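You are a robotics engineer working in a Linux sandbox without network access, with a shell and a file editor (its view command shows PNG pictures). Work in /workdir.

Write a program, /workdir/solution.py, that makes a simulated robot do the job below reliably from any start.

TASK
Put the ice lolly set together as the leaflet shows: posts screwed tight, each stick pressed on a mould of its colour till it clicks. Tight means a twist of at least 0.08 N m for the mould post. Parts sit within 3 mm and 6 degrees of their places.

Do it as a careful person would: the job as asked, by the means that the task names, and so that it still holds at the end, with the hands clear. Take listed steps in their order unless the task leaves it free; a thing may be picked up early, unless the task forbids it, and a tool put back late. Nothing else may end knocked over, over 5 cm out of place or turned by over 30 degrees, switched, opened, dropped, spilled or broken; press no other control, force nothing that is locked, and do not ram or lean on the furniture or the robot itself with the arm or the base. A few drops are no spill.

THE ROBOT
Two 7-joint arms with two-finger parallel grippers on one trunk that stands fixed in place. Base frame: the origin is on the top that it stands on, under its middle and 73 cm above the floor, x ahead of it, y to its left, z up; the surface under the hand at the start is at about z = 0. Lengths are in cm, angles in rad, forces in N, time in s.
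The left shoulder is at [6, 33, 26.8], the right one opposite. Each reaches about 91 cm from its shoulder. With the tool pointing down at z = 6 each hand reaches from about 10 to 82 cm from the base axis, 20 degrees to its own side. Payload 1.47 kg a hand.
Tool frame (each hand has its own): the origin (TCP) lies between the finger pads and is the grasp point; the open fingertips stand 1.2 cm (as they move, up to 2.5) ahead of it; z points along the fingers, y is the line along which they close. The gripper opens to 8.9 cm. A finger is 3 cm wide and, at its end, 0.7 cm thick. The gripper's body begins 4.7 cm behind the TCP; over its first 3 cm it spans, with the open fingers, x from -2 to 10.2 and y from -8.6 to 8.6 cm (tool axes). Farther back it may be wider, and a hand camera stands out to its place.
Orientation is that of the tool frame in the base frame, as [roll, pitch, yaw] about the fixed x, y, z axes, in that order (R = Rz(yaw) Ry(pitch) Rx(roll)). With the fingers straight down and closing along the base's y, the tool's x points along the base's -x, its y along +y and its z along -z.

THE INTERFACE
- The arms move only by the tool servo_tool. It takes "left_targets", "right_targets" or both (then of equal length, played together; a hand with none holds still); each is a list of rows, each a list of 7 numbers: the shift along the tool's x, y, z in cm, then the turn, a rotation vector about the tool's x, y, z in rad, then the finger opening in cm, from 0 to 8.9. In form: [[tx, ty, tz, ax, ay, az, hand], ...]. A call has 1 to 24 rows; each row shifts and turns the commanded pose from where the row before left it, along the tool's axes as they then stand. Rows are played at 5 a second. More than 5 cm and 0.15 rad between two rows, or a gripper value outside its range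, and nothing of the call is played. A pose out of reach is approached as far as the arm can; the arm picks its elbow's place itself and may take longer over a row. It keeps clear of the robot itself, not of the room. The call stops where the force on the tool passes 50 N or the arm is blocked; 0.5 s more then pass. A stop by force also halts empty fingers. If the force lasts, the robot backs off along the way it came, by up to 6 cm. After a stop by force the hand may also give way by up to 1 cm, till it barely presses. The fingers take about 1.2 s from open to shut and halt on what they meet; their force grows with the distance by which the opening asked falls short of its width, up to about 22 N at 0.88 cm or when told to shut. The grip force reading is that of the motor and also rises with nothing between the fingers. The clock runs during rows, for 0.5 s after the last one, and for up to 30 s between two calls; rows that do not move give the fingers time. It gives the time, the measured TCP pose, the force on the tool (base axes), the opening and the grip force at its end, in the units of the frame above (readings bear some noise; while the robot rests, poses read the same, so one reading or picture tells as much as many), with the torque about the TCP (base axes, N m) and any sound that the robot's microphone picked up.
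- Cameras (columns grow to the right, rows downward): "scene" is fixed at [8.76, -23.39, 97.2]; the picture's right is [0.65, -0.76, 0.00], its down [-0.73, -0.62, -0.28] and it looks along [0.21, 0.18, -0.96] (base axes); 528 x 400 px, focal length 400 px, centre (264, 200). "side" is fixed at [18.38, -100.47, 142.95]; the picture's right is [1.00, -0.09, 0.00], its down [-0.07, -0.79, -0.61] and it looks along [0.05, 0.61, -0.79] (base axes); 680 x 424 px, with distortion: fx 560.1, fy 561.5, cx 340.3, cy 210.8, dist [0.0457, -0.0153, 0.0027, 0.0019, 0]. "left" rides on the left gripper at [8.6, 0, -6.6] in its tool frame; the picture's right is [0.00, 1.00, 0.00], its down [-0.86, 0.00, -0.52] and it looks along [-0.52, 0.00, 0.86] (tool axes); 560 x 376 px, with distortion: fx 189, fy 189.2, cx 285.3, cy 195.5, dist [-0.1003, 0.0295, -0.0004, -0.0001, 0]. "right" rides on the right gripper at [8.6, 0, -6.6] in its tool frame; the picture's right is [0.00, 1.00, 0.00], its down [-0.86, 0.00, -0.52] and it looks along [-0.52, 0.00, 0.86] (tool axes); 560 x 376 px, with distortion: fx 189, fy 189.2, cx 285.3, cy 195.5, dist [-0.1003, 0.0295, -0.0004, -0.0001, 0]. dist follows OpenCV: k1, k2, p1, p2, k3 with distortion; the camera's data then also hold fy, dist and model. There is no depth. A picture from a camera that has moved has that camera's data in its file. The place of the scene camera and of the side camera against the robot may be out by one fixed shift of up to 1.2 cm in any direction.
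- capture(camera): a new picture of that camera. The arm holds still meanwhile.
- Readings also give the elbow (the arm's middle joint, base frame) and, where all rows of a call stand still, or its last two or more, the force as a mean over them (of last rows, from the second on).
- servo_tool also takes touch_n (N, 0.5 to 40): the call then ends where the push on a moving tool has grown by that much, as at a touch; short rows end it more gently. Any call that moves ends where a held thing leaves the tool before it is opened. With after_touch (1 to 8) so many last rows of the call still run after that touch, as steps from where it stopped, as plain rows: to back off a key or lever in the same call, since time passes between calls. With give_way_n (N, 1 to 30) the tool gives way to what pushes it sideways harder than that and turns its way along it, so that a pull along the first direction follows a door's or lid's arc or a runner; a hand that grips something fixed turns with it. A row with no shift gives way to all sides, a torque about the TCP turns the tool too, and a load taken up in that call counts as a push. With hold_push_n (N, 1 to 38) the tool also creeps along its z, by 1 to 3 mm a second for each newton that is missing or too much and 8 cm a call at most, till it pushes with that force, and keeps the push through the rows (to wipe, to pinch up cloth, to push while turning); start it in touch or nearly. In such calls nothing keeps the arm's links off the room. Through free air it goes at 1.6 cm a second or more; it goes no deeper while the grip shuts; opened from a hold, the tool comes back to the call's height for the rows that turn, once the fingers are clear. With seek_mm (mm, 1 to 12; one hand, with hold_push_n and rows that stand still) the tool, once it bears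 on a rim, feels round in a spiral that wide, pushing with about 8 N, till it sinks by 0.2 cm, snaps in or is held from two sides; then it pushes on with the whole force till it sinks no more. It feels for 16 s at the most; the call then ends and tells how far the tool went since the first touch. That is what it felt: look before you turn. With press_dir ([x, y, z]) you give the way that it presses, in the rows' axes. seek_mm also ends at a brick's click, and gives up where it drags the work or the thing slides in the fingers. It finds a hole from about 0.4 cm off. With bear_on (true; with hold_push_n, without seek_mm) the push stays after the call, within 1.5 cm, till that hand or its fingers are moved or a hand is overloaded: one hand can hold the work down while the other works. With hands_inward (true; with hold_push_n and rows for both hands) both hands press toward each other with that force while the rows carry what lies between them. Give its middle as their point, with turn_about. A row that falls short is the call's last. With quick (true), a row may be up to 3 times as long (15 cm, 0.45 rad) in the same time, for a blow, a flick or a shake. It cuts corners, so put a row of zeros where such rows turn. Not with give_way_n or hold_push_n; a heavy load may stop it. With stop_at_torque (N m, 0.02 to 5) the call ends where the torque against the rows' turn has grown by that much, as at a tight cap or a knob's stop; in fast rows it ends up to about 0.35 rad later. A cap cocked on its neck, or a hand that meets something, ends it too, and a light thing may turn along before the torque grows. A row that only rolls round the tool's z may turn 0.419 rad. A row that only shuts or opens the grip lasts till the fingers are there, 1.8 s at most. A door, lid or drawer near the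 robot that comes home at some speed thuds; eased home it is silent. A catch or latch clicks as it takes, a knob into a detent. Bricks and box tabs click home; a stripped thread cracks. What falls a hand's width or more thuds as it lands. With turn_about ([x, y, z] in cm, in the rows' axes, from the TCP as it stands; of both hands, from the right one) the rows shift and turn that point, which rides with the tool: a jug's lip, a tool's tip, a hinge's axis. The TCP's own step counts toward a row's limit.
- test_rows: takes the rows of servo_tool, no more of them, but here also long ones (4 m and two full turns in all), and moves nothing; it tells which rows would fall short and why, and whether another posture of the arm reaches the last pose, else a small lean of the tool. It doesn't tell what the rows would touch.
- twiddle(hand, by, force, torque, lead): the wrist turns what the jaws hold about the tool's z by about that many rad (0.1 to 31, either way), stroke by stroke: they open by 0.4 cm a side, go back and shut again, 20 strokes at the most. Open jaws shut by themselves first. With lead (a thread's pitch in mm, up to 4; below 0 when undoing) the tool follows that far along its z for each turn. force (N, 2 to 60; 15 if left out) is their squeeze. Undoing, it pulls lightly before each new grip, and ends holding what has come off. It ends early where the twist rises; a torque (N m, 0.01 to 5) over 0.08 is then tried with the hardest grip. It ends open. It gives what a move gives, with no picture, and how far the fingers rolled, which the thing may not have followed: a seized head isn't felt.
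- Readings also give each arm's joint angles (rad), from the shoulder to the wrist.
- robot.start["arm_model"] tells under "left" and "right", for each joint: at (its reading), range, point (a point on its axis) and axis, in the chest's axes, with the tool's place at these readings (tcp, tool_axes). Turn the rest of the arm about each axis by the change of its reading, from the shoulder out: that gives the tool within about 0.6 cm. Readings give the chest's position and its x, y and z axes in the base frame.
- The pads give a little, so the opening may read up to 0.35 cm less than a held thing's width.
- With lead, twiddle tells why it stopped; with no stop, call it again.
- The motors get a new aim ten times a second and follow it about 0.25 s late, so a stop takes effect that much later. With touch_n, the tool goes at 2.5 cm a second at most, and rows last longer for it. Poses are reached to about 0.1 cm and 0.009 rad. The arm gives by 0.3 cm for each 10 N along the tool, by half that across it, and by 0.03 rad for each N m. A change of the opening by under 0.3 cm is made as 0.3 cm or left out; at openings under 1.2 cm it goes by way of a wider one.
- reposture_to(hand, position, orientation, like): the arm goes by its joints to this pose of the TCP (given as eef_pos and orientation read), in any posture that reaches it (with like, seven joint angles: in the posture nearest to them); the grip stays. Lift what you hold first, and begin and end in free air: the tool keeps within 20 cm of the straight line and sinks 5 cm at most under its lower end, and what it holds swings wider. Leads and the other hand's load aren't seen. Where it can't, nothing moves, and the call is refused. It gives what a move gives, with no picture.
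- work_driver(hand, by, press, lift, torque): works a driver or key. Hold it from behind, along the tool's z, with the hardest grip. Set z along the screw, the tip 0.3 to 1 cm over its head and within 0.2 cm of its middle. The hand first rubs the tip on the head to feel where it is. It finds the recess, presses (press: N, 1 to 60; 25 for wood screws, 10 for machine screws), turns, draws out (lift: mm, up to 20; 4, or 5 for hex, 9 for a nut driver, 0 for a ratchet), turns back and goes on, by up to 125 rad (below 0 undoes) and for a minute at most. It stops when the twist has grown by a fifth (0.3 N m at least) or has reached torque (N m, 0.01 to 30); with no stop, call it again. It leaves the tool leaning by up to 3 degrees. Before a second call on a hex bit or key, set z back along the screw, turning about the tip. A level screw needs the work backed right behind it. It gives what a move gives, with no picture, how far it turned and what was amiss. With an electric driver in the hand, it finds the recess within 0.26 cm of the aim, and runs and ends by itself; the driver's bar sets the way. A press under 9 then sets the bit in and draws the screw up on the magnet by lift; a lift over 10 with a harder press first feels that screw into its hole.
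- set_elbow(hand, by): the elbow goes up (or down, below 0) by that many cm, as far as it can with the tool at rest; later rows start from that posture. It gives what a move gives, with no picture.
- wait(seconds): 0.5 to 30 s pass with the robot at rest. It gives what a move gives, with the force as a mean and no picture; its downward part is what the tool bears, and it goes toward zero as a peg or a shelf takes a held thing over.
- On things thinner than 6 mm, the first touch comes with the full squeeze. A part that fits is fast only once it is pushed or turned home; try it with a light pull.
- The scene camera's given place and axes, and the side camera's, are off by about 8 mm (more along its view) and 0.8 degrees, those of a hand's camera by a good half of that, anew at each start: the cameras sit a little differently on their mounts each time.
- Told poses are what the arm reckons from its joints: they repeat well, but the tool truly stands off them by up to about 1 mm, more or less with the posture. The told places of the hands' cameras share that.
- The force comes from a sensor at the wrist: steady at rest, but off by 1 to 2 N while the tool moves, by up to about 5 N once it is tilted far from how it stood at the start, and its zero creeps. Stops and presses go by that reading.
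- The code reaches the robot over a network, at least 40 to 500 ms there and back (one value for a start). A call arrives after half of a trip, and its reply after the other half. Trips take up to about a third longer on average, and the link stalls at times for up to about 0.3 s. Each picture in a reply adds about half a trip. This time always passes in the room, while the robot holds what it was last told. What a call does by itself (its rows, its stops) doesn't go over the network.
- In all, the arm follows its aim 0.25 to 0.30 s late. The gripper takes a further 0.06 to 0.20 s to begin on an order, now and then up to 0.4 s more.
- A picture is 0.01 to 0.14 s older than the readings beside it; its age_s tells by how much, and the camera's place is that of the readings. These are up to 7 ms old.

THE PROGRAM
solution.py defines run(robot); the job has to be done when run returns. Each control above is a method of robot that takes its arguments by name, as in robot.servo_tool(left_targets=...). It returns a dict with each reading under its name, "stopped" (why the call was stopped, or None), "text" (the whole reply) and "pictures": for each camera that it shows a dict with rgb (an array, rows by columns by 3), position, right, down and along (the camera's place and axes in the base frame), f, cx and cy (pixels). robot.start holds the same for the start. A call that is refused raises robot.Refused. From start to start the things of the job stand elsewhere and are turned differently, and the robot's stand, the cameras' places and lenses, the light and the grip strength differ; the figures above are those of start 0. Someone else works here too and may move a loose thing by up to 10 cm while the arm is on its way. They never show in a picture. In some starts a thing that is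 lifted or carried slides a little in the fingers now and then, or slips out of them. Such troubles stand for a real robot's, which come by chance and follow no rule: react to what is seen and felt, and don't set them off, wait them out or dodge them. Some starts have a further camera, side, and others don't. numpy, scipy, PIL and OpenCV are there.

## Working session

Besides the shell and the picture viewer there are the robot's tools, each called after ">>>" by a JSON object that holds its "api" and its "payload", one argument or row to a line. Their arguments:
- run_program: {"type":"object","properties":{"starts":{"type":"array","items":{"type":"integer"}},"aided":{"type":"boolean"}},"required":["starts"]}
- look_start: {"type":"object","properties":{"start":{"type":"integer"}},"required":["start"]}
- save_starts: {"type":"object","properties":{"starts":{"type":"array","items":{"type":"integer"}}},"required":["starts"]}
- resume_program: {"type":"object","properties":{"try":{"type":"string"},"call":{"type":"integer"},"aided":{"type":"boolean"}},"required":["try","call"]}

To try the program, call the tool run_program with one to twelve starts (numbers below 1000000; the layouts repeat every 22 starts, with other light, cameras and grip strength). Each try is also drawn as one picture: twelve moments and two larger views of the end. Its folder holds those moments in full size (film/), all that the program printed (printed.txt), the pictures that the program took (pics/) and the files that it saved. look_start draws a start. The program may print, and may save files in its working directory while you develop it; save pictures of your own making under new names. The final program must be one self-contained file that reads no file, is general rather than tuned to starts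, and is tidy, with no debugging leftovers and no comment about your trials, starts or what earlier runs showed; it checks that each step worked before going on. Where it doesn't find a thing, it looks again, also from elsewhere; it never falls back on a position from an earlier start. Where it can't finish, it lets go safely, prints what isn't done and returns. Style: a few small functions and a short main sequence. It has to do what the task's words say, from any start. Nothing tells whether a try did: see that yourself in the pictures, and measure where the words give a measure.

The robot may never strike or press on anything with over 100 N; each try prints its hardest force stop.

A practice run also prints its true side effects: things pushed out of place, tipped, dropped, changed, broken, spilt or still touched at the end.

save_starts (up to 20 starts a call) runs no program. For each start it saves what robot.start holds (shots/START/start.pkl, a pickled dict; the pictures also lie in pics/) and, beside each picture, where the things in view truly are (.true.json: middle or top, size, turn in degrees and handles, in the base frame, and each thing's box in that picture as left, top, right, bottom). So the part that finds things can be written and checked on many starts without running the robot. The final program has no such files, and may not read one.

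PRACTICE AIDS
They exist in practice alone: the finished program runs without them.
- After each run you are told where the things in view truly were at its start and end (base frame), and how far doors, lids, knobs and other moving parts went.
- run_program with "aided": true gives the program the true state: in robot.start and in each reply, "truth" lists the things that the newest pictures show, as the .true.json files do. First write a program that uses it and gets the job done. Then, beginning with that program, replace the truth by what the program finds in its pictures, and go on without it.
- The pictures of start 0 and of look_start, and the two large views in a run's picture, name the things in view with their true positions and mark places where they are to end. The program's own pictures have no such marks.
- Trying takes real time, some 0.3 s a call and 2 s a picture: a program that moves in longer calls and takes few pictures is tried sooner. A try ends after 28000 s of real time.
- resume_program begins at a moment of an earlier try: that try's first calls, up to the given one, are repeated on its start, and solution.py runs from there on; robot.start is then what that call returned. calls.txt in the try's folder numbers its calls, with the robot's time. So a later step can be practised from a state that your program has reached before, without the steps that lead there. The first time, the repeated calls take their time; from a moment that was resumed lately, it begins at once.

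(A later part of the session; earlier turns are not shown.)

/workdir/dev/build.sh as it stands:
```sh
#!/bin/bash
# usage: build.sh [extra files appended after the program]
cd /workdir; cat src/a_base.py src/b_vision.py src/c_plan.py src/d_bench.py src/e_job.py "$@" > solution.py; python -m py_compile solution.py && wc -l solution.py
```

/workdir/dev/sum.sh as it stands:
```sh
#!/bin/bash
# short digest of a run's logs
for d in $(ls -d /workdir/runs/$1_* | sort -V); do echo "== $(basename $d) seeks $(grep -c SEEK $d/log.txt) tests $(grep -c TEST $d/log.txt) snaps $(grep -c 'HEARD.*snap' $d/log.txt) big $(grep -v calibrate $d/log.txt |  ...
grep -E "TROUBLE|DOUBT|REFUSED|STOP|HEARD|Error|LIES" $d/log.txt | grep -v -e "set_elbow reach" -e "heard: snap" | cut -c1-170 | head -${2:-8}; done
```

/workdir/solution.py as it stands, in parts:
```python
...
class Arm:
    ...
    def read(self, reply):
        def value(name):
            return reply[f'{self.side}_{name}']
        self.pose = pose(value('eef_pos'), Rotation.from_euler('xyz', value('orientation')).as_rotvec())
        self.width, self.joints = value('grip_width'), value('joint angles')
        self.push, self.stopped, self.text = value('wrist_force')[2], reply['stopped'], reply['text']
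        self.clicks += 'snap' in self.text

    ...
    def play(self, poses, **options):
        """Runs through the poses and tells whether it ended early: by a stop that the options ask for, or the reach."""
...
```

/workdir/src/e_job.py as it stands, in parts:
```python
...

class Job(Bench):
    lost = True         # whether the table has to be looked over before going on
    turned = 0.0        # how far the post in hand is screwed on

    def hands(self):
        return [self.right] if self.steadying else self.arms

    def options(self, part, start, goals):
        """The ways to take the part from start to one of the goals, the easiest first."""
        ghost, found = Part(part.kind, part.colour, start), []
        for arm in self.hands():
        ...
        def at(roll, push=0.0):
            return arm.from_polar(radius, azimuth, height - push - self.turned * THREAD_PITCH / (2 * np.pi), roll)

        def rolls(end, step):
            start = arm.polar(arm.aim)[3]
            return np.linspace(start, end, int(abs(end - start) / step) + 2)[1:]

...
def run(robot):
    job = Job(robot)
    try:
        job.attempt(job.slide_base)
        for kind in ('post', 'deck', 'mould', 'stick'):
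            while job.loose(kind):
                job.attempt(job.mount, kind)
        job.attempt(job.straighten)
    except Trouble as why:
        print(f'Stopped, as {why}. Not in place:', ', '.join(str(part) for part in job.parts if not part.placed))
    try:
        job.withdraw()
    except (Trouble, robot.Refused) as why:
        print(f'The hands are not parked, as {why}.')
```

>>> {"api": "run_program", "payload": {
  "starts": [178,187,170,166,167,161,164,162,174],
  "aided": true
}}

```text
start 178: the program ran to its end; ended at 310 s after 157 calls; force stops 0; side effects: none; picture: runs/071_start178/film.png
truly, at the start (base frame, cm): mould base middle [22.7, -0.8, 1.0], turned -87.0 degrees; mould deck middle [39.0, -1.4, 2.2], turned -102.0 degrees; lolly mould middle [24.0, 23.2, 4.8], turned -97.0 degrees; lolly mould middle [31.0, 31.4, 4.8], turned -97.0 degrees; lolly mould middle [25.0, 32.2, 4.8], turned -97.0 degrees; lolly mould middle [35.9, 21.8, 4.8], turned -97.0 degrees; lolly mould middle [37.0, 30.7, 4.8], turned -97.0 degrees; lolly mould middle [29.9, 22.5, 4.8], turned -97.0 degrees; mould post middle [42.2, 15.1, 3.7], turned 124.0 degrees; mould post middle [47.3, -19.0, 3.7], turned 70.0 degrees; lolly stick middle [34.5, -22.0, 5.9], turned -103.0 degrees; lolly stick middle [26.6, -29.3, 5.9], turned -103.0 degrees; lolly stick middle [32.4, -30.7, 5.9], turned -103.0 degrees; lolly stick middle [22.9, -19.2, 5.9], turned -103.0 degrees; lolly stick middle [20.8, -27.9, 5.9], turned -103.0 degrees; lolly stick middle [28.7, -20.6, 5.9], turned -103.0 degrees
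truly, at the end (base frame, cm): mould base middle [24.5, -0.7, 1.0], turned -87.0 degrees; mould deck middle [39.0, -1.4, 2.2], turned -102.0 degrees; lolly mould middle [24.0, 23.2, 4.8], turned -97.0 degrees; lolly mould middle [31.0, 31.4, 4.8], turned -97.0 degrees; lolly mould middle [25.0, 32.2, 4.8], turned -97.0 degrees; lolly mould middle [35.9, 21.8, 4.8], turned -97.0 degrees; lolly mould middle [37.0, 30.7, 4.8], turned -97.0 degrees; lolly mould middle [29.9, 22.5, 4.8], turned -97.0 degrees; mould post middle [23.9, 9.2, 4.5], turned 116.0 degrees; mould post middle [25.1, -10.6, 4.5], turned 92.0 degrees; lolly stick middle [34.5, -22.0, 5.9], turned -103.0 degrees; lolly stick middle [26.6, -29.3, 5.9], turned -103.0 degrees; lolly stick middle [32.4, -30.7, 5.9], turned -103.0 degrees; lolly stick middle [22.9, -19.2, 5.9], turned -103.0 degrees; lolly stick middle [20.8, -27.9, 5.9], turned -103.0 degrees; lolly stick middle [28.7, -20.6, 5.9], turned -103.0 degrees

start 187: the program ran to its end; ended at 305 s after 160 calls; force stops 0; side effects: none; picture: runs/071_start187/film.png
truly, at the start (base frame, cm): mould base middle [22.1, -0.4, 1.0], turned -89.0 degrees; mould deck middle [41.3, -2.5, 2.2], turned -79.0 degrees; lolly mould middle [23.4, 19.2, 4.8], turned -99.0 degrees; lolly mould middle [30.7, 27.2, 4.8], turned -99.0 degrees; lolly mould middle [24.8, 28.1, 4.8], turned -99.0 degrees; lolly mould middle [35.2, 17.4, 4.8], turned -99.0 degrees; lolly mould middle [36.6, 26.3, 4.8], turned -99.0 degrees; lolly mould middle [29.3, 18.3, 4.8], turned -99.0 degrees; mould post middle [47.4, 13.4, 3.7], turned 79.0 degrees; mould post middle [42.1, -20.0, 3.7], turned 121.0 degrees; lolly stick middle [32.6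, -21.8, 5.9], turned -79.0 degrees; lolly stick middle [28.5, -31.7, 5.9], turned -79.0 degrees; lolly stick middle [34.4, -30.6, 5.9], turned -79.0 degrees; lolly stick middle [20.9, -24.0, 5.9], turned -79.0 degrees; lolly stick middle [22.6, -32.9, 5.9], turned -79.0 degrees; lolly stick middle [26.8, -22.9, 5.9], turned -79.0 degrees
truly, at the end (base frame, cm): mould base middle [21.6, -0.4, 1.0], turned -97.0 degrees; mould deck middle [41.3, -2.5, 2.2], turned -79.0 degrees; lolly mould middle [23.4, 19.2, 4.8], turned -99.0 degrees; lolly mould middle [30.7, 27.2, 4.8], turned -99.0 degrees; lolly mould middle [24.8, 28.1, 4.8], turned -99.0 degrees; lolly mould middle [35.2, 17.4, 4.8], turned -99.0 degrees; lolly mould middle [36.6, 26.3, 4.8], turned -99.0 degrees; lolly mould middle [29.3, 18.3, 4.8], turned -99.0 degrees; mould post middle [22.8, 9.4, 4.5], turned 74.0 degrees; mould post middle [20.4, -10.3, 4.5], turned 168.0 degrees; lolly stick middle [32.6, -21.8, 5.9], turned -79.0 degrees; lolly stick middle [28.5, -31.7, 5.9], turned -79.0 degrees; lolly stick middle [34.4, -30.6, 5.9], turned -79.0 degrees; lolly stick middle [20.9, -24.0, 5.9], turned -79.0 degrees; lolly stick middle [22.6, -32.9, 5.9], turned -79.0 degrees; lolly stick middle [26.8, -22.9, 5.9], turned -79.0 degrees

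start 170: the program ran to its end; ended at 283 s after 149 calls; force stops 0; side effects: none; picture: runs/071_start170/film.png
truly, at the start (base frame, cm): mould base middle [21.8, -10.2, 1.0], turned -82.0 degrees; mould deck middle [38.3, -9.5, 2.2], turned -94.0 degrees; lolly mould middle [13.7, 11.6, 4.8], turned -87.0 degrees; lolly mould middle [19.2, 20.9, 4.8], turned -87.0 degrees; lolly mould middle [13.2, 20.5, 4.8], turned -87.0 degrees; lolly mould middle [25.7, 12.2, 4.8], turned -87.0 degrees; lolly mould middle [25.2, 21.2, 4.8], turned -87.0 degrees; lolly mould middle [19.7, 11.9, 4.8], turned -87.0 degrees; mould post middle [46.4, 8.7, 3.7], turned 109.0 degrees; mould post middle [43.2, -32.5, 3.7], turned 94.0 degrees; lolly stick middle [30.3, -29.1, 5.9], turned -77.0 degrees; lolly stick middle [26.4, -39.2, 5.9], turned -77.0 degrees; lolly stick middle [32.2, -37.9, 5.9], turned -77.0 degrees; lolly stick middle [18.6, -31.7, 5.9], turned -77.0 degrees; lolly stick middle [20.5, -40.5, 5.9], turned -77.0 degrees; lolly stick middle [24.4, -30.4, 5.9], turned -77.0 degrees
truly, at the end (base frame, cm): mould base middle [23.2, -10.1, 1.0], turned -78.0 degrees; mould deck middle [38.3, -9.5, 2.2], turned -94.0 degrees; lolly mould middle [13.7, 11.6, 4.8], turned -87.0 degrees; lolly mould middle [19.2, 20.9, 4.8], turned -87.0 degrees; lolly mould middle [13.2, 20.5, 4.8], turned -87.0 degrees; lolly mould middle [25.7, 12.2, 4.8], turned -87.0 degrees; lolly mould middle [25.2, 21.2, 4.8], turned -87.0 degrees; lolly mould middle [19.7, 11.9, 4.8], turned -87.0 degrees; mould post middle [21.1, -0.4, 4.5], turned 130.0 degrees; mould post middle [25.2, -19.8, 4.5], turned 153.0 degrees; lolly stick middle [30.3,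 -29.1, 5.9], turned -77.0 degrees; lolly stick middle [26.4, -39.2, 5.9], turned -77.0 degrees; lolly stick middle [32.2, -37.9, 5.9], turned -77.0 degrees; lolly stick middle [18.6, -31.7, 5.9], turned -77.0 degrees; lolly stick middle [20.5, -40.5, 5.9], turned -77.0 degrees; lolly stick middle [24.4, -30.4, 5.9], turned -77.0 degrees

start 166: the program ran to its end; ended at 278 s after 165 calls; force stops 0; side effects: none; picture: runs/071_start166/film.png
truly, at the start (base frame, cm): mould base middle [23.2, -33.7, 1.0], turned -60.0 degrees; mould deck middle [41.5, -29.1, 2.2], turned -92.0 degrees; lolly mould middle [15.6, -6.2, 4.8], turned -99.0 degrees; lolly mould middle [23.0, 1.7, 4.8], turned -99.0 degrees; lolly mould middle [17.0, 2.6, 4.8], turned -99.0 degrees; lolly mould middle [27.4, -8.2, 4.8], turned -99.0 degrees; lolly mould middle [28.9, 0.7, 4.8], turned -99.0 degrees; lolly mould middle [21.5, -7.2, 4.8], turned -99.0 degrees; mould post middle [43.9, -14.0, 3.7], turned 89.0 degrees; mould post middle [41.7, -46.2, 3.7], turned 59.0 degrees; lolly stick middle [23.1, -53.7, 5.9], turned -84.0 degrees; lolly stick middle [18.1, -63.2, 5.9], turned -84.0 degrees; lolly stick middle [24.1, -62.6, 5.9], turned -84.0 degrees; lolly stick middle [11.2, -54.9, 5.9], turned -84.0 degrees; lolly stick middle [12.1, -63.8, 5.9], turned -84.0 degrees; lolly stick middle [17.2, -54.3, 5.9], turned -84.0 degrees
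truly, at the end (base frame, cm): mould base middle [27.0, -31.4, 1.0], turned -71.0 degrees; mould deck middle [41.5, -29.1, 2.2], turned -92.0 degrees; lolly mould middle [15.6, -6.2, 4.8], turned -99.0 degrees; lolly mould middle [23.0, 1.7, 4.8], turned -99.0 degrees; lolly mould middle [17.0, 2.6, 4.8], turned -99.0 degrees; lolly mould middle [27.4, -8.2, 4.8], turned -99.0 degrees; lolly mould middle [28.9, 0.7, 4.8], turned -99.0 degrees; lolly mould middle [21.5, -7.2, 4.8], turned -99.0 degrees; mould post middle [23.7, -22.1, 4.5], turned 81.0 degrees; mould post middle [30.3, -40.7, 4.5], turned 56.0 degrees; lolly stick middle [23.1, -53.7, 5.9], turned -84.0 degrees; lolly stick middle [18.1, -63.2, 5.9], turned -84.0 degrees; lolly stick middle [24.1, -62.6, 5.9], turned -84.0 degrees; lolly stick middle [11.2, -54.9, 5.9], turned -84.0 degrees; lolly stick middle [12.1, -63.8, 5.9], turned -84.0 degrees; lolly stick middle [17.2, -54.3, 5.9], turned -84.0 degrees

start 167: the program ran to its end; ended at 269 s after 167 calls; force stops 0; side effects: none; picture: runs/071_start167/film.png
truly, at the start (base frame, cm): mould base middle [22.7, -23.2, 1.0], turned -100.0 degrees; mould deck middle [40.8, -22.3, 2.2], turned -88.0 degrees; lolly mould middle [14.9, 0.9, 4.8], turned -70.0 degrees; lolly mould middle [17.5, 11.4, 4.8], turned -70.0 degrees; lolly mould middle [11.9, 9.4, 4.8], turned -70.0 degrees; lolly mould middle [26.2, 5.0, 4.8], turned -70.0 degrees; lolly mould middle [23.1, 13.5, 4.8], turned -70.0 degrees; lolly mould middle [20.6, 3.0, 4.8], turned -70.0 degrees; mould post middle [44.8, -1.2, 3.7], turned 82.0 degrees; mould post middle [46.4, -41.1, 3.7], turned 79.0 degrees; lolly stick middle [29.7, -41.9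, 5.9], turned -86.0 degrees; lolly stick middle [24.4, -51.3, 5.9], turned -86.0 degrees; lolly stick middle [30.4, -50.9, 5.9], turned -86.0 degrees; lolly stick middle [17.8, -42.7, 5.9], turned -86.0 degrees; lolly stick middle [18.4, -51.7, 5.9], turned -86.0 degrees; lolly stick middle [23.7, -42.3, 5.9], turned -86.0 degrees
truly, at the end (base frame, cm): mould base middle [26.5, -22.3, 1.0], turned -77.0 degrees; mould deck middle [40.8, -22.3, 2.2], turned -88.0 degrees; lolly mould middle [14.9, 0.9, 4.8], turned -70.0 degrees; lolly mould middle [17.5, 11.4, 4.8], turned -70.0 degrees; lolly mould middle [11.9, 9.4, 4.8], turned -70.0 degrees; lolly mould middle [26.2, 5.0, 4.8], turned -70.0 degrees; lolly mould middle [23.1, 13.5, 4.8], turned -70.0 degrees; lolly mould middle [20.6, 3.0, 4.8], turned -70.0 degrees; mould post middle [24.2, -12.6, 4.5], turned 82.0 degrees; mould post middle [28.8, -31.9, 4.5], turned 69.0 degrees; lolly stick middle [29.7, -41.9, 5.9], turned -86.0 degrees; lolly stick middle [24.4, -51.3, 5.9], turned -86.0 degrees; lolly stick middle [30.4, -50.9, 5.9], turned -86.0 degrees; lolly stick middle [17.8, -42.7, 5.9], turned -86.0 degrees; lolly stick middle [18.4, -51.7, 5.9], turned -86.0 degrees; lolly stick middle [23.7, -42.3, 5.9], turned -86.0 degrees

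start 161: the program ran to its end; ended at 321 s after 166 calls; force stops 0; side effects: none; picture: runs/071_start161/film.png
truly, at the start (base frame, cm): mould base middle [22.7, -20.9, 1.0], turned -85.0 degrees; mould deck middle [41.6, -23.4, 2.2], turned -90.0 degrees; lolly mould middle [11.3, -3.1, 4.8], turned -84.0 degrees; lolly mould middle [16.3, 6.5, 4.8], turned -84.0 degrees; lolly mould middle [10.4, 5.8, 4.8], turned -84.0 degrees; lolly mould middle [23.3, -1.8, 4.8], turned -84.0 degrees; lolly mould middle [22.3, 7.1, 4.8], turned -84.0 degrees; lolly mould middle [17.3, -2.5, 4.8], turned -84.0 degrees; mould post middle [39.1, -8.5, 3.7], turned 111.0 degrees; mould post middle [38.8, -42.4, 3.7], turned 95.0 degrees; lolly stick middle [30.1, -39.8, 5.9], turned -90.0 degrees; lolly stick middle [24.0, -48.8, 5.9], turned -90.0 degrees; lolly stick middle [30.0, -48.8, 5.9], turned -90.0 degrees; lolly stick middle [18.1, -39.8, 5.9], turned -90.0 degrees; lolly stick middle [18.0, -48.8, 5.9], turned -90.0 degrees; lolly stick middle [24.1, -39.8, 5.9], turned -90.0 degrees
truly, at the end (base frame, cm): mould base middle [25.2, -20.7, 1.0], turned -74.0 degrees; mould deck middle [41.6, -23.4, 2.2], turned -90.0 degrees; lolly mould middle [11.3, -3.1, 4.8], turned -84.0 degrees; lolly mould middle [16.3, 6.5, 4.8], turned -84.0 degrees; lolly mould middle [10.4, 5.8, 4.8], turned -84.0 degrees; lolly mould middle [23.3, -1.8, 4.8], turned -84.0 degrees; lolly mould middle [22.3, 7.1, 4.8], turned -84.0 degrees; lolly mould middle [17.3, -2.5, 4.8], turned -84.0 degrees; mould post middle [22.5, -11.2, 4.5], turned 151.0 degrees; mould post middle [28.0, -30.2, 4.5], turned 111.0 degrees; lolly stick middle [30.1, -39.8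, 5.9], turned -90.0 degrees; lolly stick middle [24.0, -48.8, 5.9], turned -90.0 degrees; lolly stick middle [30.0, -48.8, 5.9], turned -90.0 degrees; lolly stick middle [18.1, -39.8, 5.9], turned -90.0 degrees; lolly stick middle [18.0, -48.8, 5.9], turned -90.0 degrees; lolly stick middle [24.1, -39.8, 5.9], turned -90.0 degrees

start 164: the program ran to its end; ended at 280 s after 159 calls; force stops 0; side effects: none; picture: runs/071_start164/film.png
truly, at the start (base frame, cm): mould base middle [22.5, -35.3, 1.0], turned -94.0 degrees; mould deck middle [37.3, -36.0, 2.2], turned -87.0 degrees; lolly mould middle [15.7, -16.1, 4.8], turned -87.0 degrees; lolly mould middle [21.3, -6.9, 4.8], turned -87.0 degrees; lolly mould middle [15.3, -7.1, 4.8], turned -87.0 degrees; lolly mould middle [27.7, -15.6, 4.8], turned -87.0 degrees; lolly mould middle [27.3, -6.6, 4.8], turned -87.0 degrees; lolly mould middle [21.7, -15.9, 4.8], turned -87.0 degrees; mould post middle [39.5, -15.7, 3.7], turned 108.0 degrees; mould post middle [35.6, -56.0, 3.7], turned 92.0 degrees; lolly stick middle [17.1, -55.3, 5.9], turned -98.0 degrees; lolly stick middle [9.9, -63.4, 5.9], turned -98.0 degrees; lolly stick middle [15.9, -64.2, 5.9], turned -98.0 degrees; lolly stick middle [5.2, -53.7, 5.9], turned -98.0 degrees; lolly stick middle [4.0, -62.6, 5.9], turned -98.0 degrees; lolly stick middle [11.1, -54.5, 5.9], turned -98.0 degrees
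truly, at the end (base frame, cm): mould base middle [25.1, -34.4, 1.0], turned -91.0 degrees; mould deck middle [37.3, -36.0, 2.2], turned -88.0 degrees; lolly mould middle [15.7, -16.1, 4.8], turned -87.0 degrees; lolly mould middle [21.3, -6.9, 4.8], turned -87.0 degrees; lolly mould middle [15.3, -7.1, 4.8], turned -87.0 degrees; lolly mould middle [27.7, -15.6, 4.8], turned -87.0 degrees; lolly mould middle [27.3, -6.6, 4.8], turned -87.0 degrees; lolly mould middle [21.7, -15.9, 4.8], turned -87.0 degrees; mould post middle [25.4, -24.5, 4.5], turned 85.0 degrees; mould post middle [24.9, -44.3, 4.5], turned 86.0 degrees; lolly stick middle [17.1, -55.3, 5.9], turned -98.0 degrees; lolly stick middle [9.9, -63.4, 5.9], turned -98.0 degrees; lolly stick middle [15.9, -64.2, 5.9], turned -98.0 degrees; lolly stick middle [5.2, -53.7, 5.9], turned -98.0 degrees; lolly stick middle [4.0, -62.6, 5.9], turned -98.0 degrees; lolly stick middle [11.1, -54.5, 5.9], turned -98.0 degrees

start 162: the program ran to its end; ended at 272 s after 159 calls; force stops 0; side effects: none; picture: runs/071_start162/film.png
truly, at the start (base frame, cm): mould base middle [24.3, -32.7, 1.0], turned -102.0 degrees; mould deck middle [43.3, -31.0, 2.2], turned -91.0 degrees; lolly mould middle [18.6, -9.6, 4.8], turned -102.0 degrees; lolly mould middle [26.4, -2.1, 4.8], turned -102.0 degrees; lolly mould middle [20.5, -0.8, 4.8], turned -102.0 degrees; lolly mould middle [30.3, -12.2, 4.8], turned -102.0 degrees; lolly mould middle [32.2, -3.4, 4.8], turned -102.0 degrees; lolly mould middle [24.4, -10.9, 4.8], turned -102.0 degrees; mould post middle [40.9, -6.8, 3.7], turned 66.0 degrees; mould post middle [47.4, -46.9, 3.7], turned 87.0 degrees; lolly stick middle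 [26.1, -52.2, 5.9], turned -96.0 degrees; lolly stick middle [19.2, -60.6, 5.9], turned -96.0 degrees; lolly stick middle [25.2, -61.1, 5.9], turned -96.0 degrees; lolly stick middle [14.2, -51.0, 5.9], turned -96.0 degrees; lolly stick middle [13.3, -60.0, 5.9], turned -96.0 degrees; lolly stick middle [20.1, -51.6, 5.9], turned -96.0 degrees
truly, at the end (base frame, cm): mould base middle [25.9, -33.6, 1.0], turned -99.0 degrees; mould deck middle [43.3, -31.0, 2.2], turned -91.0 degrees; lolly mould middle [18.6, -9.6, 4.8], turned -102.0 degrees; lolly mould middle [26.4, -2.1, 4.8], turned -102.0 degrees; lolly mould middle [20.5, -0.8, 4.8], turned -102.0 degrees; lolly mould middle [30.3, -12.2, 4.8], turned -102.0 degrees; lolly mould middle [32.2, -3.4, 4.8], turned -102.0 degrees; lolly mould middle [24.4, -10.9, 4.8], turned -102.0 degrees; mould post middle [27.5, -23.8, 4.5], turned 39.0 degrees; mould post middle [24.3, -43.4, 4.5], turned 52.0 degrees; lolly stick middle [26.1, -52.2, 5.9], turned -96.0 degrees; lolly stick middle [19.2, -60.6, 5.9], turned -96.0 degrees; lolly stick middle [25.2, -61.1, 5.9], turned -96.0 degrees; lolly stick middle [14.2, -51.0, 5.9], turned -96.0 degrees; lolly stick middle [13.3, -60.0, 5.9], turned -96.0 degrees; lolly stick middle [20.1, -51.6, 5.9], turned -96.0 degrees

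start 174: the program ran to its end; ended at 253 s after 151 calls; force stops 0; side effects: none; picture: runs/071_start174/film.png
truly, at the start (base frame, cm): mould base middle [23.9, 2.8, 1.0], turned -120.0 degrees; mould deck middle [43.4, -1.5, 2.2], turned -94.0 degrees; lolly mould middle [16.4, 23.5, 4.8], turned -92.0 degrees; lolly mould middle [22.7, 32.3, 4.8], turned -92.0 degrees; lolly mould middle [16.7, 32.5, 4.8], turned -92.0 degrees; lolly mould middle [28.4, 23.1, 4.8], turned -92.0 degrees; lolly mould middle [28.7, 32.1, 4.8], turned -92.0 degrees; lolly mould middle [22.4, 23.3, 4.8], turned -92.0 degrees; mould post middle [40.8, 13.8, 3.7], turned 53.0 degrees; mould post middle [48.3, -18.6, 3.7], turned 76.0 degrees; lolly stick middle [29.3, -23.3, 5.9], turned -58.0 degrees; lolly stick middle [29.0, -34.1, 5.9], turned -58.0 degrees; lolly stick middle [34.1, -31.0, 5.9], turned -58.0 degrees; lolly stick middle [19.1, -29.7, 5.9], turned -58.0 degrees; lolly stick middle [23.9, -37.3, 5.9], turned -58.0 degrees; lolly stick middle [24.2, -26.5, 5.9], turned -58.0 degrees
truly, at the end (base frame, cm): mould base middle [24.3, 2.7, 1.0], turned -115.0 degrees; mould deck middle [43.4, -1.5, 2.2], turned -94.0 degrees; lolly mould middle [16.4, 23.5, 4.8], turned -92.0 degrees; lolly mould middle [22.7, 32.3, 4.8], turned -92.0 degrees; lolly mould middle [16.7, 32.5, 4.8], turned -92.0 degrees; lolly mould middle [28.4, 23.1, 4.8], turned -92.0 degrees; lolly mould middle [28.7, 32.1, 4.8], turned -92.0 degrees; lolly mould middle [22.4, 23.3, 4.8], turned -92.0 degrees; mould post middle [28.5, 11.7, 4.5], turned 56.0 degrees; mould post middle [20.0, -6.2, 4.5], turned 133.0 degrees; lolly stick middle [29.3, -23.3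, 5.9], turned -58.0 degrees; lolly stick middle [29.0, -34.1, 5.9], turned -58.0 degrees; lolly stick middle [34.1, -31.0, 5.9], turned -58.0 degrees; lolly stick middle [19.1, -29.7, 5.9], turned -58.0 degrees; lolly stick middle [23.9, -37.3, 5.9], turned -58.0 degrees; lolly stick middle [24.2, -26.5, 5.9], turned -58.0 degrees
```

```bash
cd /workdir; dev/sum.sh 071; grep -E 'SLIDE' runs/071*/log.txt | cut -c10-
```

```text
== 071_start161 seeks 1 tests 0 snaps 0 big 0 screwed 18.88,18.79 END 319.9 cpu 5.01 ['white deck', 'orange mould', 'orange mould', 'yel
== 071_start162 seeks 1 tests 0 snaps 0 big 0 screwed 18.85,19.02 END 272.0 cpu 4.81 ['white deck', 'orange mould', 'orange mould', 'yel
== 071_start164 seeks 1 tests 0 snaps 0 big 0 screwed 18.76,18.88 END 279.8 cpu 5.17 ['white deck', 'orange mould', 'orange mould', 'yel
== 071_start166 seeks 1 tests 0 snaps 0 big 1 screwed 18.85,18.95 END 277.5 cpu 5.39 ['white deck', 'orange mould', 'orange mould', 'yel
== 071_start167 seeks 2 tests 0 snaps 0 big 0 screwed 18.75,18.88 END 269.0 cpu 5.01 ['white deck', 'orange mould', 'orange mould', 'yel
== 071_start170 seeks 0 tests 0 snaps 0 big 1 screwed 18.81,18.88 END 282.0 cpu 4.96 ['white deck', 'orange mould', 'orange mould', 'yel
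   DOUBT 19 e [0.1, 0.02, -0.02, -0.23, 0.0]
== 071_start174 seeks 0 tests 0 snaps 0 big 0 screwed 18.83,18.92 END 253.3 cpu 5.2 ['white deck', 'orange mould', 'orange mould', 'yell
   DOUBT 15 e [-0.02, -0.07, -0.03, -0.34, 0.0]
== 071_start178 seeks 2 tests 0 snaps 0 big 1 screwed 18.77,18.83 END 310.0 cpu 5.45 ['white deck', 'orange mould', 'orange mould', 'yel
   STOP 202.6 servo_tool reach
== 071_start187 seeks 1 tests 0 snaps 0 big 0 screwed 18.98,18.86 END 304.3 cpu 5.12 ['white deck', 'orange mould', 'orange mould', 'yel
start161/log.txt:  SLIDE [22.74, -20.9, 0.01] 94.65 -> [24.24, -20.9] 103.24
start161/log.txt:  SLIDE [24.05, -20.92, 0.02] 99.54 -> [24.55, -20.92] 102.4
start162/log.txt:  SLIDE [24.08, -32.77, 0.01] 78.44 -> [24.58, -33.77] 84.17
start162/log.txt:  SLIDE [24.53, -33.24, 0.03] 80.06 -> [25.03, -33.24] 82.93
start164/log.txt:  SLIDE [22.46, -35.32, 0.02] 85.67 -> [23.96, -34.32] 85.67
start164/log.txt:  SLIDE [23.95, -34.45, 0.05] 85.63 -> [23.95, -34.45] 85.63
start166/log.txt:  SLIDE [23.0, -33.81, 0.0] 119.63 -> [25.5, -31.81] 102.44
start166/log.txt:  SLIDE [24.58, -32.47, 0.01] 112.28 -> [25.58, -31.47] 103.68
start166/log.txt:  SLIDE [25.7, -31.6, 0.02] 105.83 -> [26.2, -31.6] 105.83
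start167/log.txt:  SLIDE [22.53, -23.1, 0.01] 80.46 -> [25.53, -23.1] 97.64
start167/log.txt:  SLIDE [25.36, -23.13, 0.03] 93.84 -> [25.86, -23.13] 93.84
start170/log.txt:  SLIDE [21.74, -10.21, 0.01] 97.94 -> [22.74, -11.21] 92.21
start170/log.txt:  SLIDE [22.38, -10.64, 0.02] 95.62 -> [22.88, -10.64] 92.75
start174/log.txt:  SLIDE [23.83, 2.89, 0.01] 59.72 -> [23.83, 2.89] 59.72
start178/log.txt:  SLIDE [22.86, -0.86, 0.0] 93.25 -> [24.36, -0.86] 84.66
start178/log.txt:  SLIDE [24.16, -0.69, 0.01] 87.63 -> [24.66, -0.69] 84.77
start187/log.txt:  SLIDE [22.09, -0.28, 0.02] 90.66 -> [23.09, -1.28] 82.07
start187/log.txt:  SLIDE [22.98, -0.8, 0.03] 86.43 -> [23.48, -0.8] 83.56
```

```bash
cd /workdir; grep -B6 -A6 'STOP 202' runs/071_start178/log.txt | cut -c1-140; python - <<'E'
p='src/e_job.py';s=open(p).read()
s=s.replace('''        print(f'Stopped, as {why}. Not in place:', ', '.join(str(part) for part in job.parts if not part.placed))
''','''        print(f'Stopped, as {why}.', *(f'A {part} is not in place.' for part in job.parts if not part.placed))
''')
open(p,'w').write(s)
E
dev/build.sh; awk 'length>120{print FILENAME": "FNR": "length}' solution.py; python - <<'E'
import ast,collections,re
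src=open('/workdir/solution.py').read();t=ast.parse(src)
words=collections.Counter(re.findall(r'\w+',src))
for n in ast.walk(t):
    if isinstance(n,(ast.FunctionDef,ast.ClassDef)) and words[n.name]<2:print('unused def',n.name)
    if isinstance(n,ast.FunctionDef):
        st={x.id for x in ast.walk(n) if isinstance(x,ast.Name) and isinstance(x.ctx,ast.Store)}|{a.arg for a in n.args.args}
        ld={x.id for x in ast.walk(n) if isinstance(x,ast.Name) and isinstance(x.ctx,ast.Load)}
        if st-ld-{'_','self'}:print(n.name,st-ld)
for n in t.body:
    if isinstance(n,ast.Assign):
        for x in ast.walk(n.targets[0]):
            if isinstance(x,ast.Name) and words[x.id]<2:print('unused',x.id)
print(sorted([(n.end_lineno-n.lineno,n.name) for n in ast.walk(t) if isinstance(n,ast.FunctionDef)])[-6:])
E
sed -n '/def screw/,/def steady/p;/def crooked/,$p' solution.py
```

```text
   screwed 18.77
   fit track 15 q 0.75 d 0.01 e [0.12, -0.05, -0.01, 0.57, 0.0]
t 179.3 post call 98
    reposture_to left [-0.894, -0.328, -0.047, 1.995, -0.012, 1.473, -1.401]
  plan grey post right 1.9 [43.67, 0.33, 6.51, 2.51, 0.0, -0.0] [29.18, 0.86, 7.35, 2.29, -0.0, -0.0]
   fit approach 16 q 0.96 d 0.1 e [0.09, -0.08, 0.01, 0.0, 0.0]
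   STOP 202.6 servo_tool reach
   gripped 1.88
   fit regard 17 q 0.74 d 0.43 BIG [0.02, 0.01, 0.42, 0.0, 0.0]
   fit track 17 q 0.71 d 0.04 e [-0.08, -0.01, 0.02, 0.36, 0.0]
   lower 2.2 True [0.02, 0.02, 0.8] 0.5 
   SEEK 235.0 [0.26, 0.15, 0.77]  
   lower 1.35 True [-0.02, -0.28, 0.8] 0.4 
1272 solution.py
probes {'_', 'store'}
unused def run
unused def __str__
[(20, 'find_set'), (22, 'calibrate'), (27, 'fit'), (27, 'outline'), (28, 'spots'), (38, 'screw')]
    def screw(self, arm, post):
        """Turns the post home, stroke by stroke, till the twist stops the hand, and then pulls it up once more."""
        (radius, azimuth, *_), height, room = arm.polar(arm.pose), arm.aim[2, 3], self.room(arm, post)
        height += self.turned * THREAD_PITCH / (2 * np.pi)

        def at(roll, push=0.0):
            return arm.from_polar(radius, azimuth, height - push - self.turned * THREAD_PITCH / (2 * np.pi), roll)

        def rolls(end, step):
            start = arm.polar(arm.aim)[3]
            return np.linspace(start, end, int(abs(end - start) / step) + 2)[1:]

        span, stops = 0.6, 0
        while span < 1.95 and all(strain(arm, at(side * (span + 0.2)), 3, room) < 9 for side in (1, -1)):
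            span += 0.2
        for _ in range(int(16 / span) + 6):
            start, rest = arm.polar(arm.aim)[3], THREAD_ANGLE - self.turned
            if rest > 2.8:
                turn, push, step = rest - 2.7, 0.35, 0.4
            elif rest > 0.3:            # the push keeps the light base from turning along
                turn, push, step = rest + 0.6, 0.7, 0.1
            else:
                turn, push, step = 0.25 if stops else 1, 0.9, 0.1
            end, confirming = min(max(start - turn, -span), start), stops and rest <= 0.3
            arm.play([at(start, push)] * 2)
            arm.play([at(roll, push) for roll in rolls(end, step)], stop_at_torque=0.14)
            stops += bool(arm.stopped)
            now = arm.polar(arm.pose)[3]
            self.turned += start - now
            if confirming or (stops >= 2 and self.turned > THREAD_ANGLE / 2):
                return
            if now < 0.6 - span or self.turned > THREAD_ANGLE + 0.5:
                arm.play([at(now)])
                arm.grip(2.9)
                arm.play([at(roll) for roll in rolls(span, 0.41)])
                arm.grip(0)
                if abs(arm.width - GRIPS['post'][1]) > 0.4:
                    break
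        raise Trouble(f'the {post} does not come tight')

    def steady(self):
    def crooked(self, limit):
        """Looks the whole set over, and returns each stick that is turned by over the limit, with its proper pose."""
        arm = min(self.arms, key=lambda arm: abs(norm((self.base.position - arm.shoulder)[:2]) - 40))
        self.make_way(arm)
        views, found = [self.look(arm, where) for where in self.round_deck(arm)], []
        self.track(views[-1])
        fit(self.parts, views, RESTING, calibrate=arm, reaches=(4, 3, 2))
        for stick in [part for part in self.parts if part.kind == 'stick']:
            fit([stick], views, RESTING)
            turn = wrap(2 * (yaw_of(stick.pose) - yaw_of(self.base.pose))) / 2
            if abs(turn) > limit:
                found.append((stick, stick.pose @ upright((0, 0, 0), -turn)))
        return found

    def straighten(self):
        """A click shakes the other moulds; any that has turned in its slot is turned back by its stick."""
        self.withdraw()
        for limit in (0.05, 0.07):
            if not (crooked := self.crooked(limit)):
                return
            for stick, proper in crooked:
                arm, seat = self.take(stick, [proper])
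                arm.play([self.base.pose @ seat @ inv(arm.held)] * 3)
                self.finish(arm, stick, seat)
        raise Trouble('a mould stays turned in its slot')

    def withdraw(self):
        """Puts back what is held and takes both hands out of the way."""
        for arm in self.arms[::-1]:
            arm.read(self.robot.wait(seconds=1))
            if arm.holds and not self.entered(arm):
                self.put_down(arm, arm.source, 6.5)
            elif arm.pose[2, 3] < 21:
                self.let_go(arm)
            arm.load = None
            self.park(arm)
        self.steadying = False

    def attempt(self, step, *arguments):
        """Does the step; after a mishap it looks the table over afresh and tries again."""
        for _ in range(5):
            try:
                if self.lost:
                    self.withdraw()
                    self.survey()
                    self.lost = False
                return step(*arguments)
            except (Trouble, self.robot.Refused) as trouble:
                self.lost, why = True, trouble
        raise Trouble(why)


def run(robot):
    job = Job(robot)
    try:
        job.attempt(job.slide_base)
        for kind in ('post', 'deck', 'mould', 'stick'):
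            while job.loose(kind):
                job.attempt(job.mount, kind)
        job.attempt(job.straighten)
    except Trouble as why:
        print(f'Stopped, as {why}.', *(f'A {part} is not in place.' for part in job.parts if not part.placed))
    try:
        job.withdraw()
    except (Trouble, robot.Refused) as why:
        print(f'The hands are not parked, as {why}.')
```

```bash
cd /workdir; python - <<'E'
p='src/e_job.py';s=open(p).read()
a=s.index('            if rest > 2.8:\n');b=s.index('            stops += bool(arm.stopped)')
s=s[:a]+'''            confirming = arm.stopped and rest <= 0.3
            turn, push, step = stroke(rest, confirming)
            arm.play([at(start, push)] * 2)
            arm.play([at(roll, push) for roll in rolls(min(max(start - turn, -span), start), step)], stop_at_torque=0.14)
'''.replace("            arm.play([at(roll, push) for roll in rolls(min(max(start - turn, -span), start), step)], stop_at_torque=0.14)\n","            arm.play([at(roll, push) for roll in rolls(end, step)], stop_at_torque=0.14)\n").replace("            arm.play([at(start, push)] * 2)\n","            end = min(max(start - turn, -span), start)\n            arm.play([at(start, push)] * 2)\n")+s[b:]
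s=s.replace('''

class Job(Bench):''','''

def stroke(rest, confirming):
    """For a post with this angle of its thread left: how far to turn it, how far to push and the turn of a row."""
    if rest > 2.8:
        return rest - 2.7, 0.35, 0.4
    if rest > 0.3:      # the push keeps the light base from turning along
        return rest + 0.6, 0.7, 0.1
    return 0.25 if confirming else 1, 0.9, 0.1


class Job(Bench):''')
s=s.replace('for limit in (0.05, 0.07):','for limit in (0.05, 0.07, 0.09):')
open(p,'w').write(s)
E
dev/build.sh; awk 'length>120{print FILENAME": "FNR": "length}' solution.py; sed -n '/span, stops = /,/def steady/p' solution.py; cp -r src old/src_072; grep -n -i -E "truth|pickle|open\(|log\(" solution.py
```

```text
1277 solution.py
        span, stops = 0.6, 0
        while span < 1.95 and all(strain(arm, at(side * (span + 0.2)), 3, room) < 9 for side in (1, -1)):
            span += 0.2
        for _ in range(int(16 / span) + 6):
            start, rest = arm.polar(arm.aim)[3], THREAD_ANGLE - self.turned
            confirming = arm.stopped and rest <= 0.3
            turn, push, step = stroke(rest, confirming)
            end = min(max(start - turn, -span), start)
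            arm.play([at(start, push)] * 2)
            arm.play([at(roll, push) for roll in rolls(end, step)], stop_at_torque=0.14)
            stops += bool(arm.stopped)
            now = arm.polar(arm.pose)[3]
            self.turned += start - now
            if confirming or (stops >= 2 and self.turned > THREAD_ANGLE / 2):
                return
            if now < 0.6 - span or self.turned > THREAD_ANGLE + 0.5:
                arm.play([at(now)])
                arm.grip(2.9)
                arm.play([at(roll) for roll in rolls(span, 0.41)])
                arm.grip(0)
                if abs(arm.width - GRIPS['post'][1]) > 0.4:
                    break
        raise Trouble(f'the {post} does not come tight')

    def steady(self):
329:        self.light = np.log(self.rgb.sum(2) + 30)
```

>>> {"api": "run_program", "payload": {
  "starts": [220]
}}

```text
start 220: the program ran to its end; ended at 810 s after 448 calls; force stops 0; side effects: none; picture: runs/072_start220/film.png
truly, at the start (base frame, cm): mould base middle [27.8, -0.9, 1.0], turned -95.0 degrees; mould deck middle [42.8, -1.5, 2.2], turned -88.0 degrees; lolly mould middle [23.6, 18.7, 4.8], turned -85.0 degrees; lolly mould middle [28.8, 28.2, 4.8], turned -85.0 degrees; lolly mould middle [22.8, 27.7, 4.8], turned -85.0 degrees; lolly mould middle [35.5, 19.7, 4.8], turned -85.0 degrees; lolly mould middle [34.8, 28.7, 4.8], turned -85.0 degrees; lolly mould middle [29.6, 19.2, 4.8], turned -85.0 degrees; mould post middle [41.3, 19.8, 3.7], turned 81.0 degrees; mould post middle [36.2, -17.5, 3.7], turned 120.0 degrees; lolly stick middle [30.4, -24.1, 5.9], turned -86.0 degrees; lolly stick middle [25.1, -33.6, 5.9], turned -86.0 degrees; lolly stick middle [31.0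, -33.1, 5.9], turned -86.0 degrees; lolly stick middle [18.4, -25.0, 5.9], turned -86.0 degrees; lolly stick middle [19.1, -34.0, 5.9], turned -86.0 degrees; lolly stick middle [24.4, -24.6, 5.9], turned -86.0 degrees
truly, at the end (base frame, cm): mould base middle [29.0, -0.8, 1.0], turned -88.0 degrees; mould deck middle [29.1, -0.9, 7.2], turned -88.0 degrees; lolly mould middle [31.4, 4.7, 5.6], turned -88.0 degrees; lolly mould middle [26.2, 4.5, 5.6], turned -88.0 degrees; lolly mould middle [31.6, -0.9, 5.6], turned -88.0 degrees; lolly mould middle [26.5, -1.1, 5.6], turned -88.0 degrees; lolly mould middle [26.7, -6.7, 5.6], turned -88.0 degrees; lolly mould middle [31.9, -6.4, 5.6], turned -88.0 degrees; mould post middle [28.7, 9.1, 4.5], turned 51.0 degrees; mould post middle [29.4, -10.7, 4.5], turned 117.0 degrees; lolly stick middle [26.3, 4.5, 9.3], turned -88.0 degrees; lolly stick middle [31.4, 4.8, 9.3], turned -88.0 degrees; lolly stick middle [26.5, -1.0, 9.3], turned -88.0 degrees; lolly stick middle [31.6, -0.8, 9.3], turned -88.0 degrees; lolly stick middle [31.9, -6.3, 9.3], turned -88.0 degrees; lolly stick middle [26.7, -6.6, 9.3], turned -89.0 degrees
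```

```bash
cd /workdir && ls runs | tail -5 && wc -l solution.py && md5sum solution.py && cat runs/072*/printed.txt | head; ls runs/072*
```

```text
071_start170
071_start174
071_start178
071_start187
072_start220
1277 solution.py
a4a54beb5427fb5212448506db92595a  solution.py
calls.txt
film
film.png
pics
printed.txt
solution.py
```

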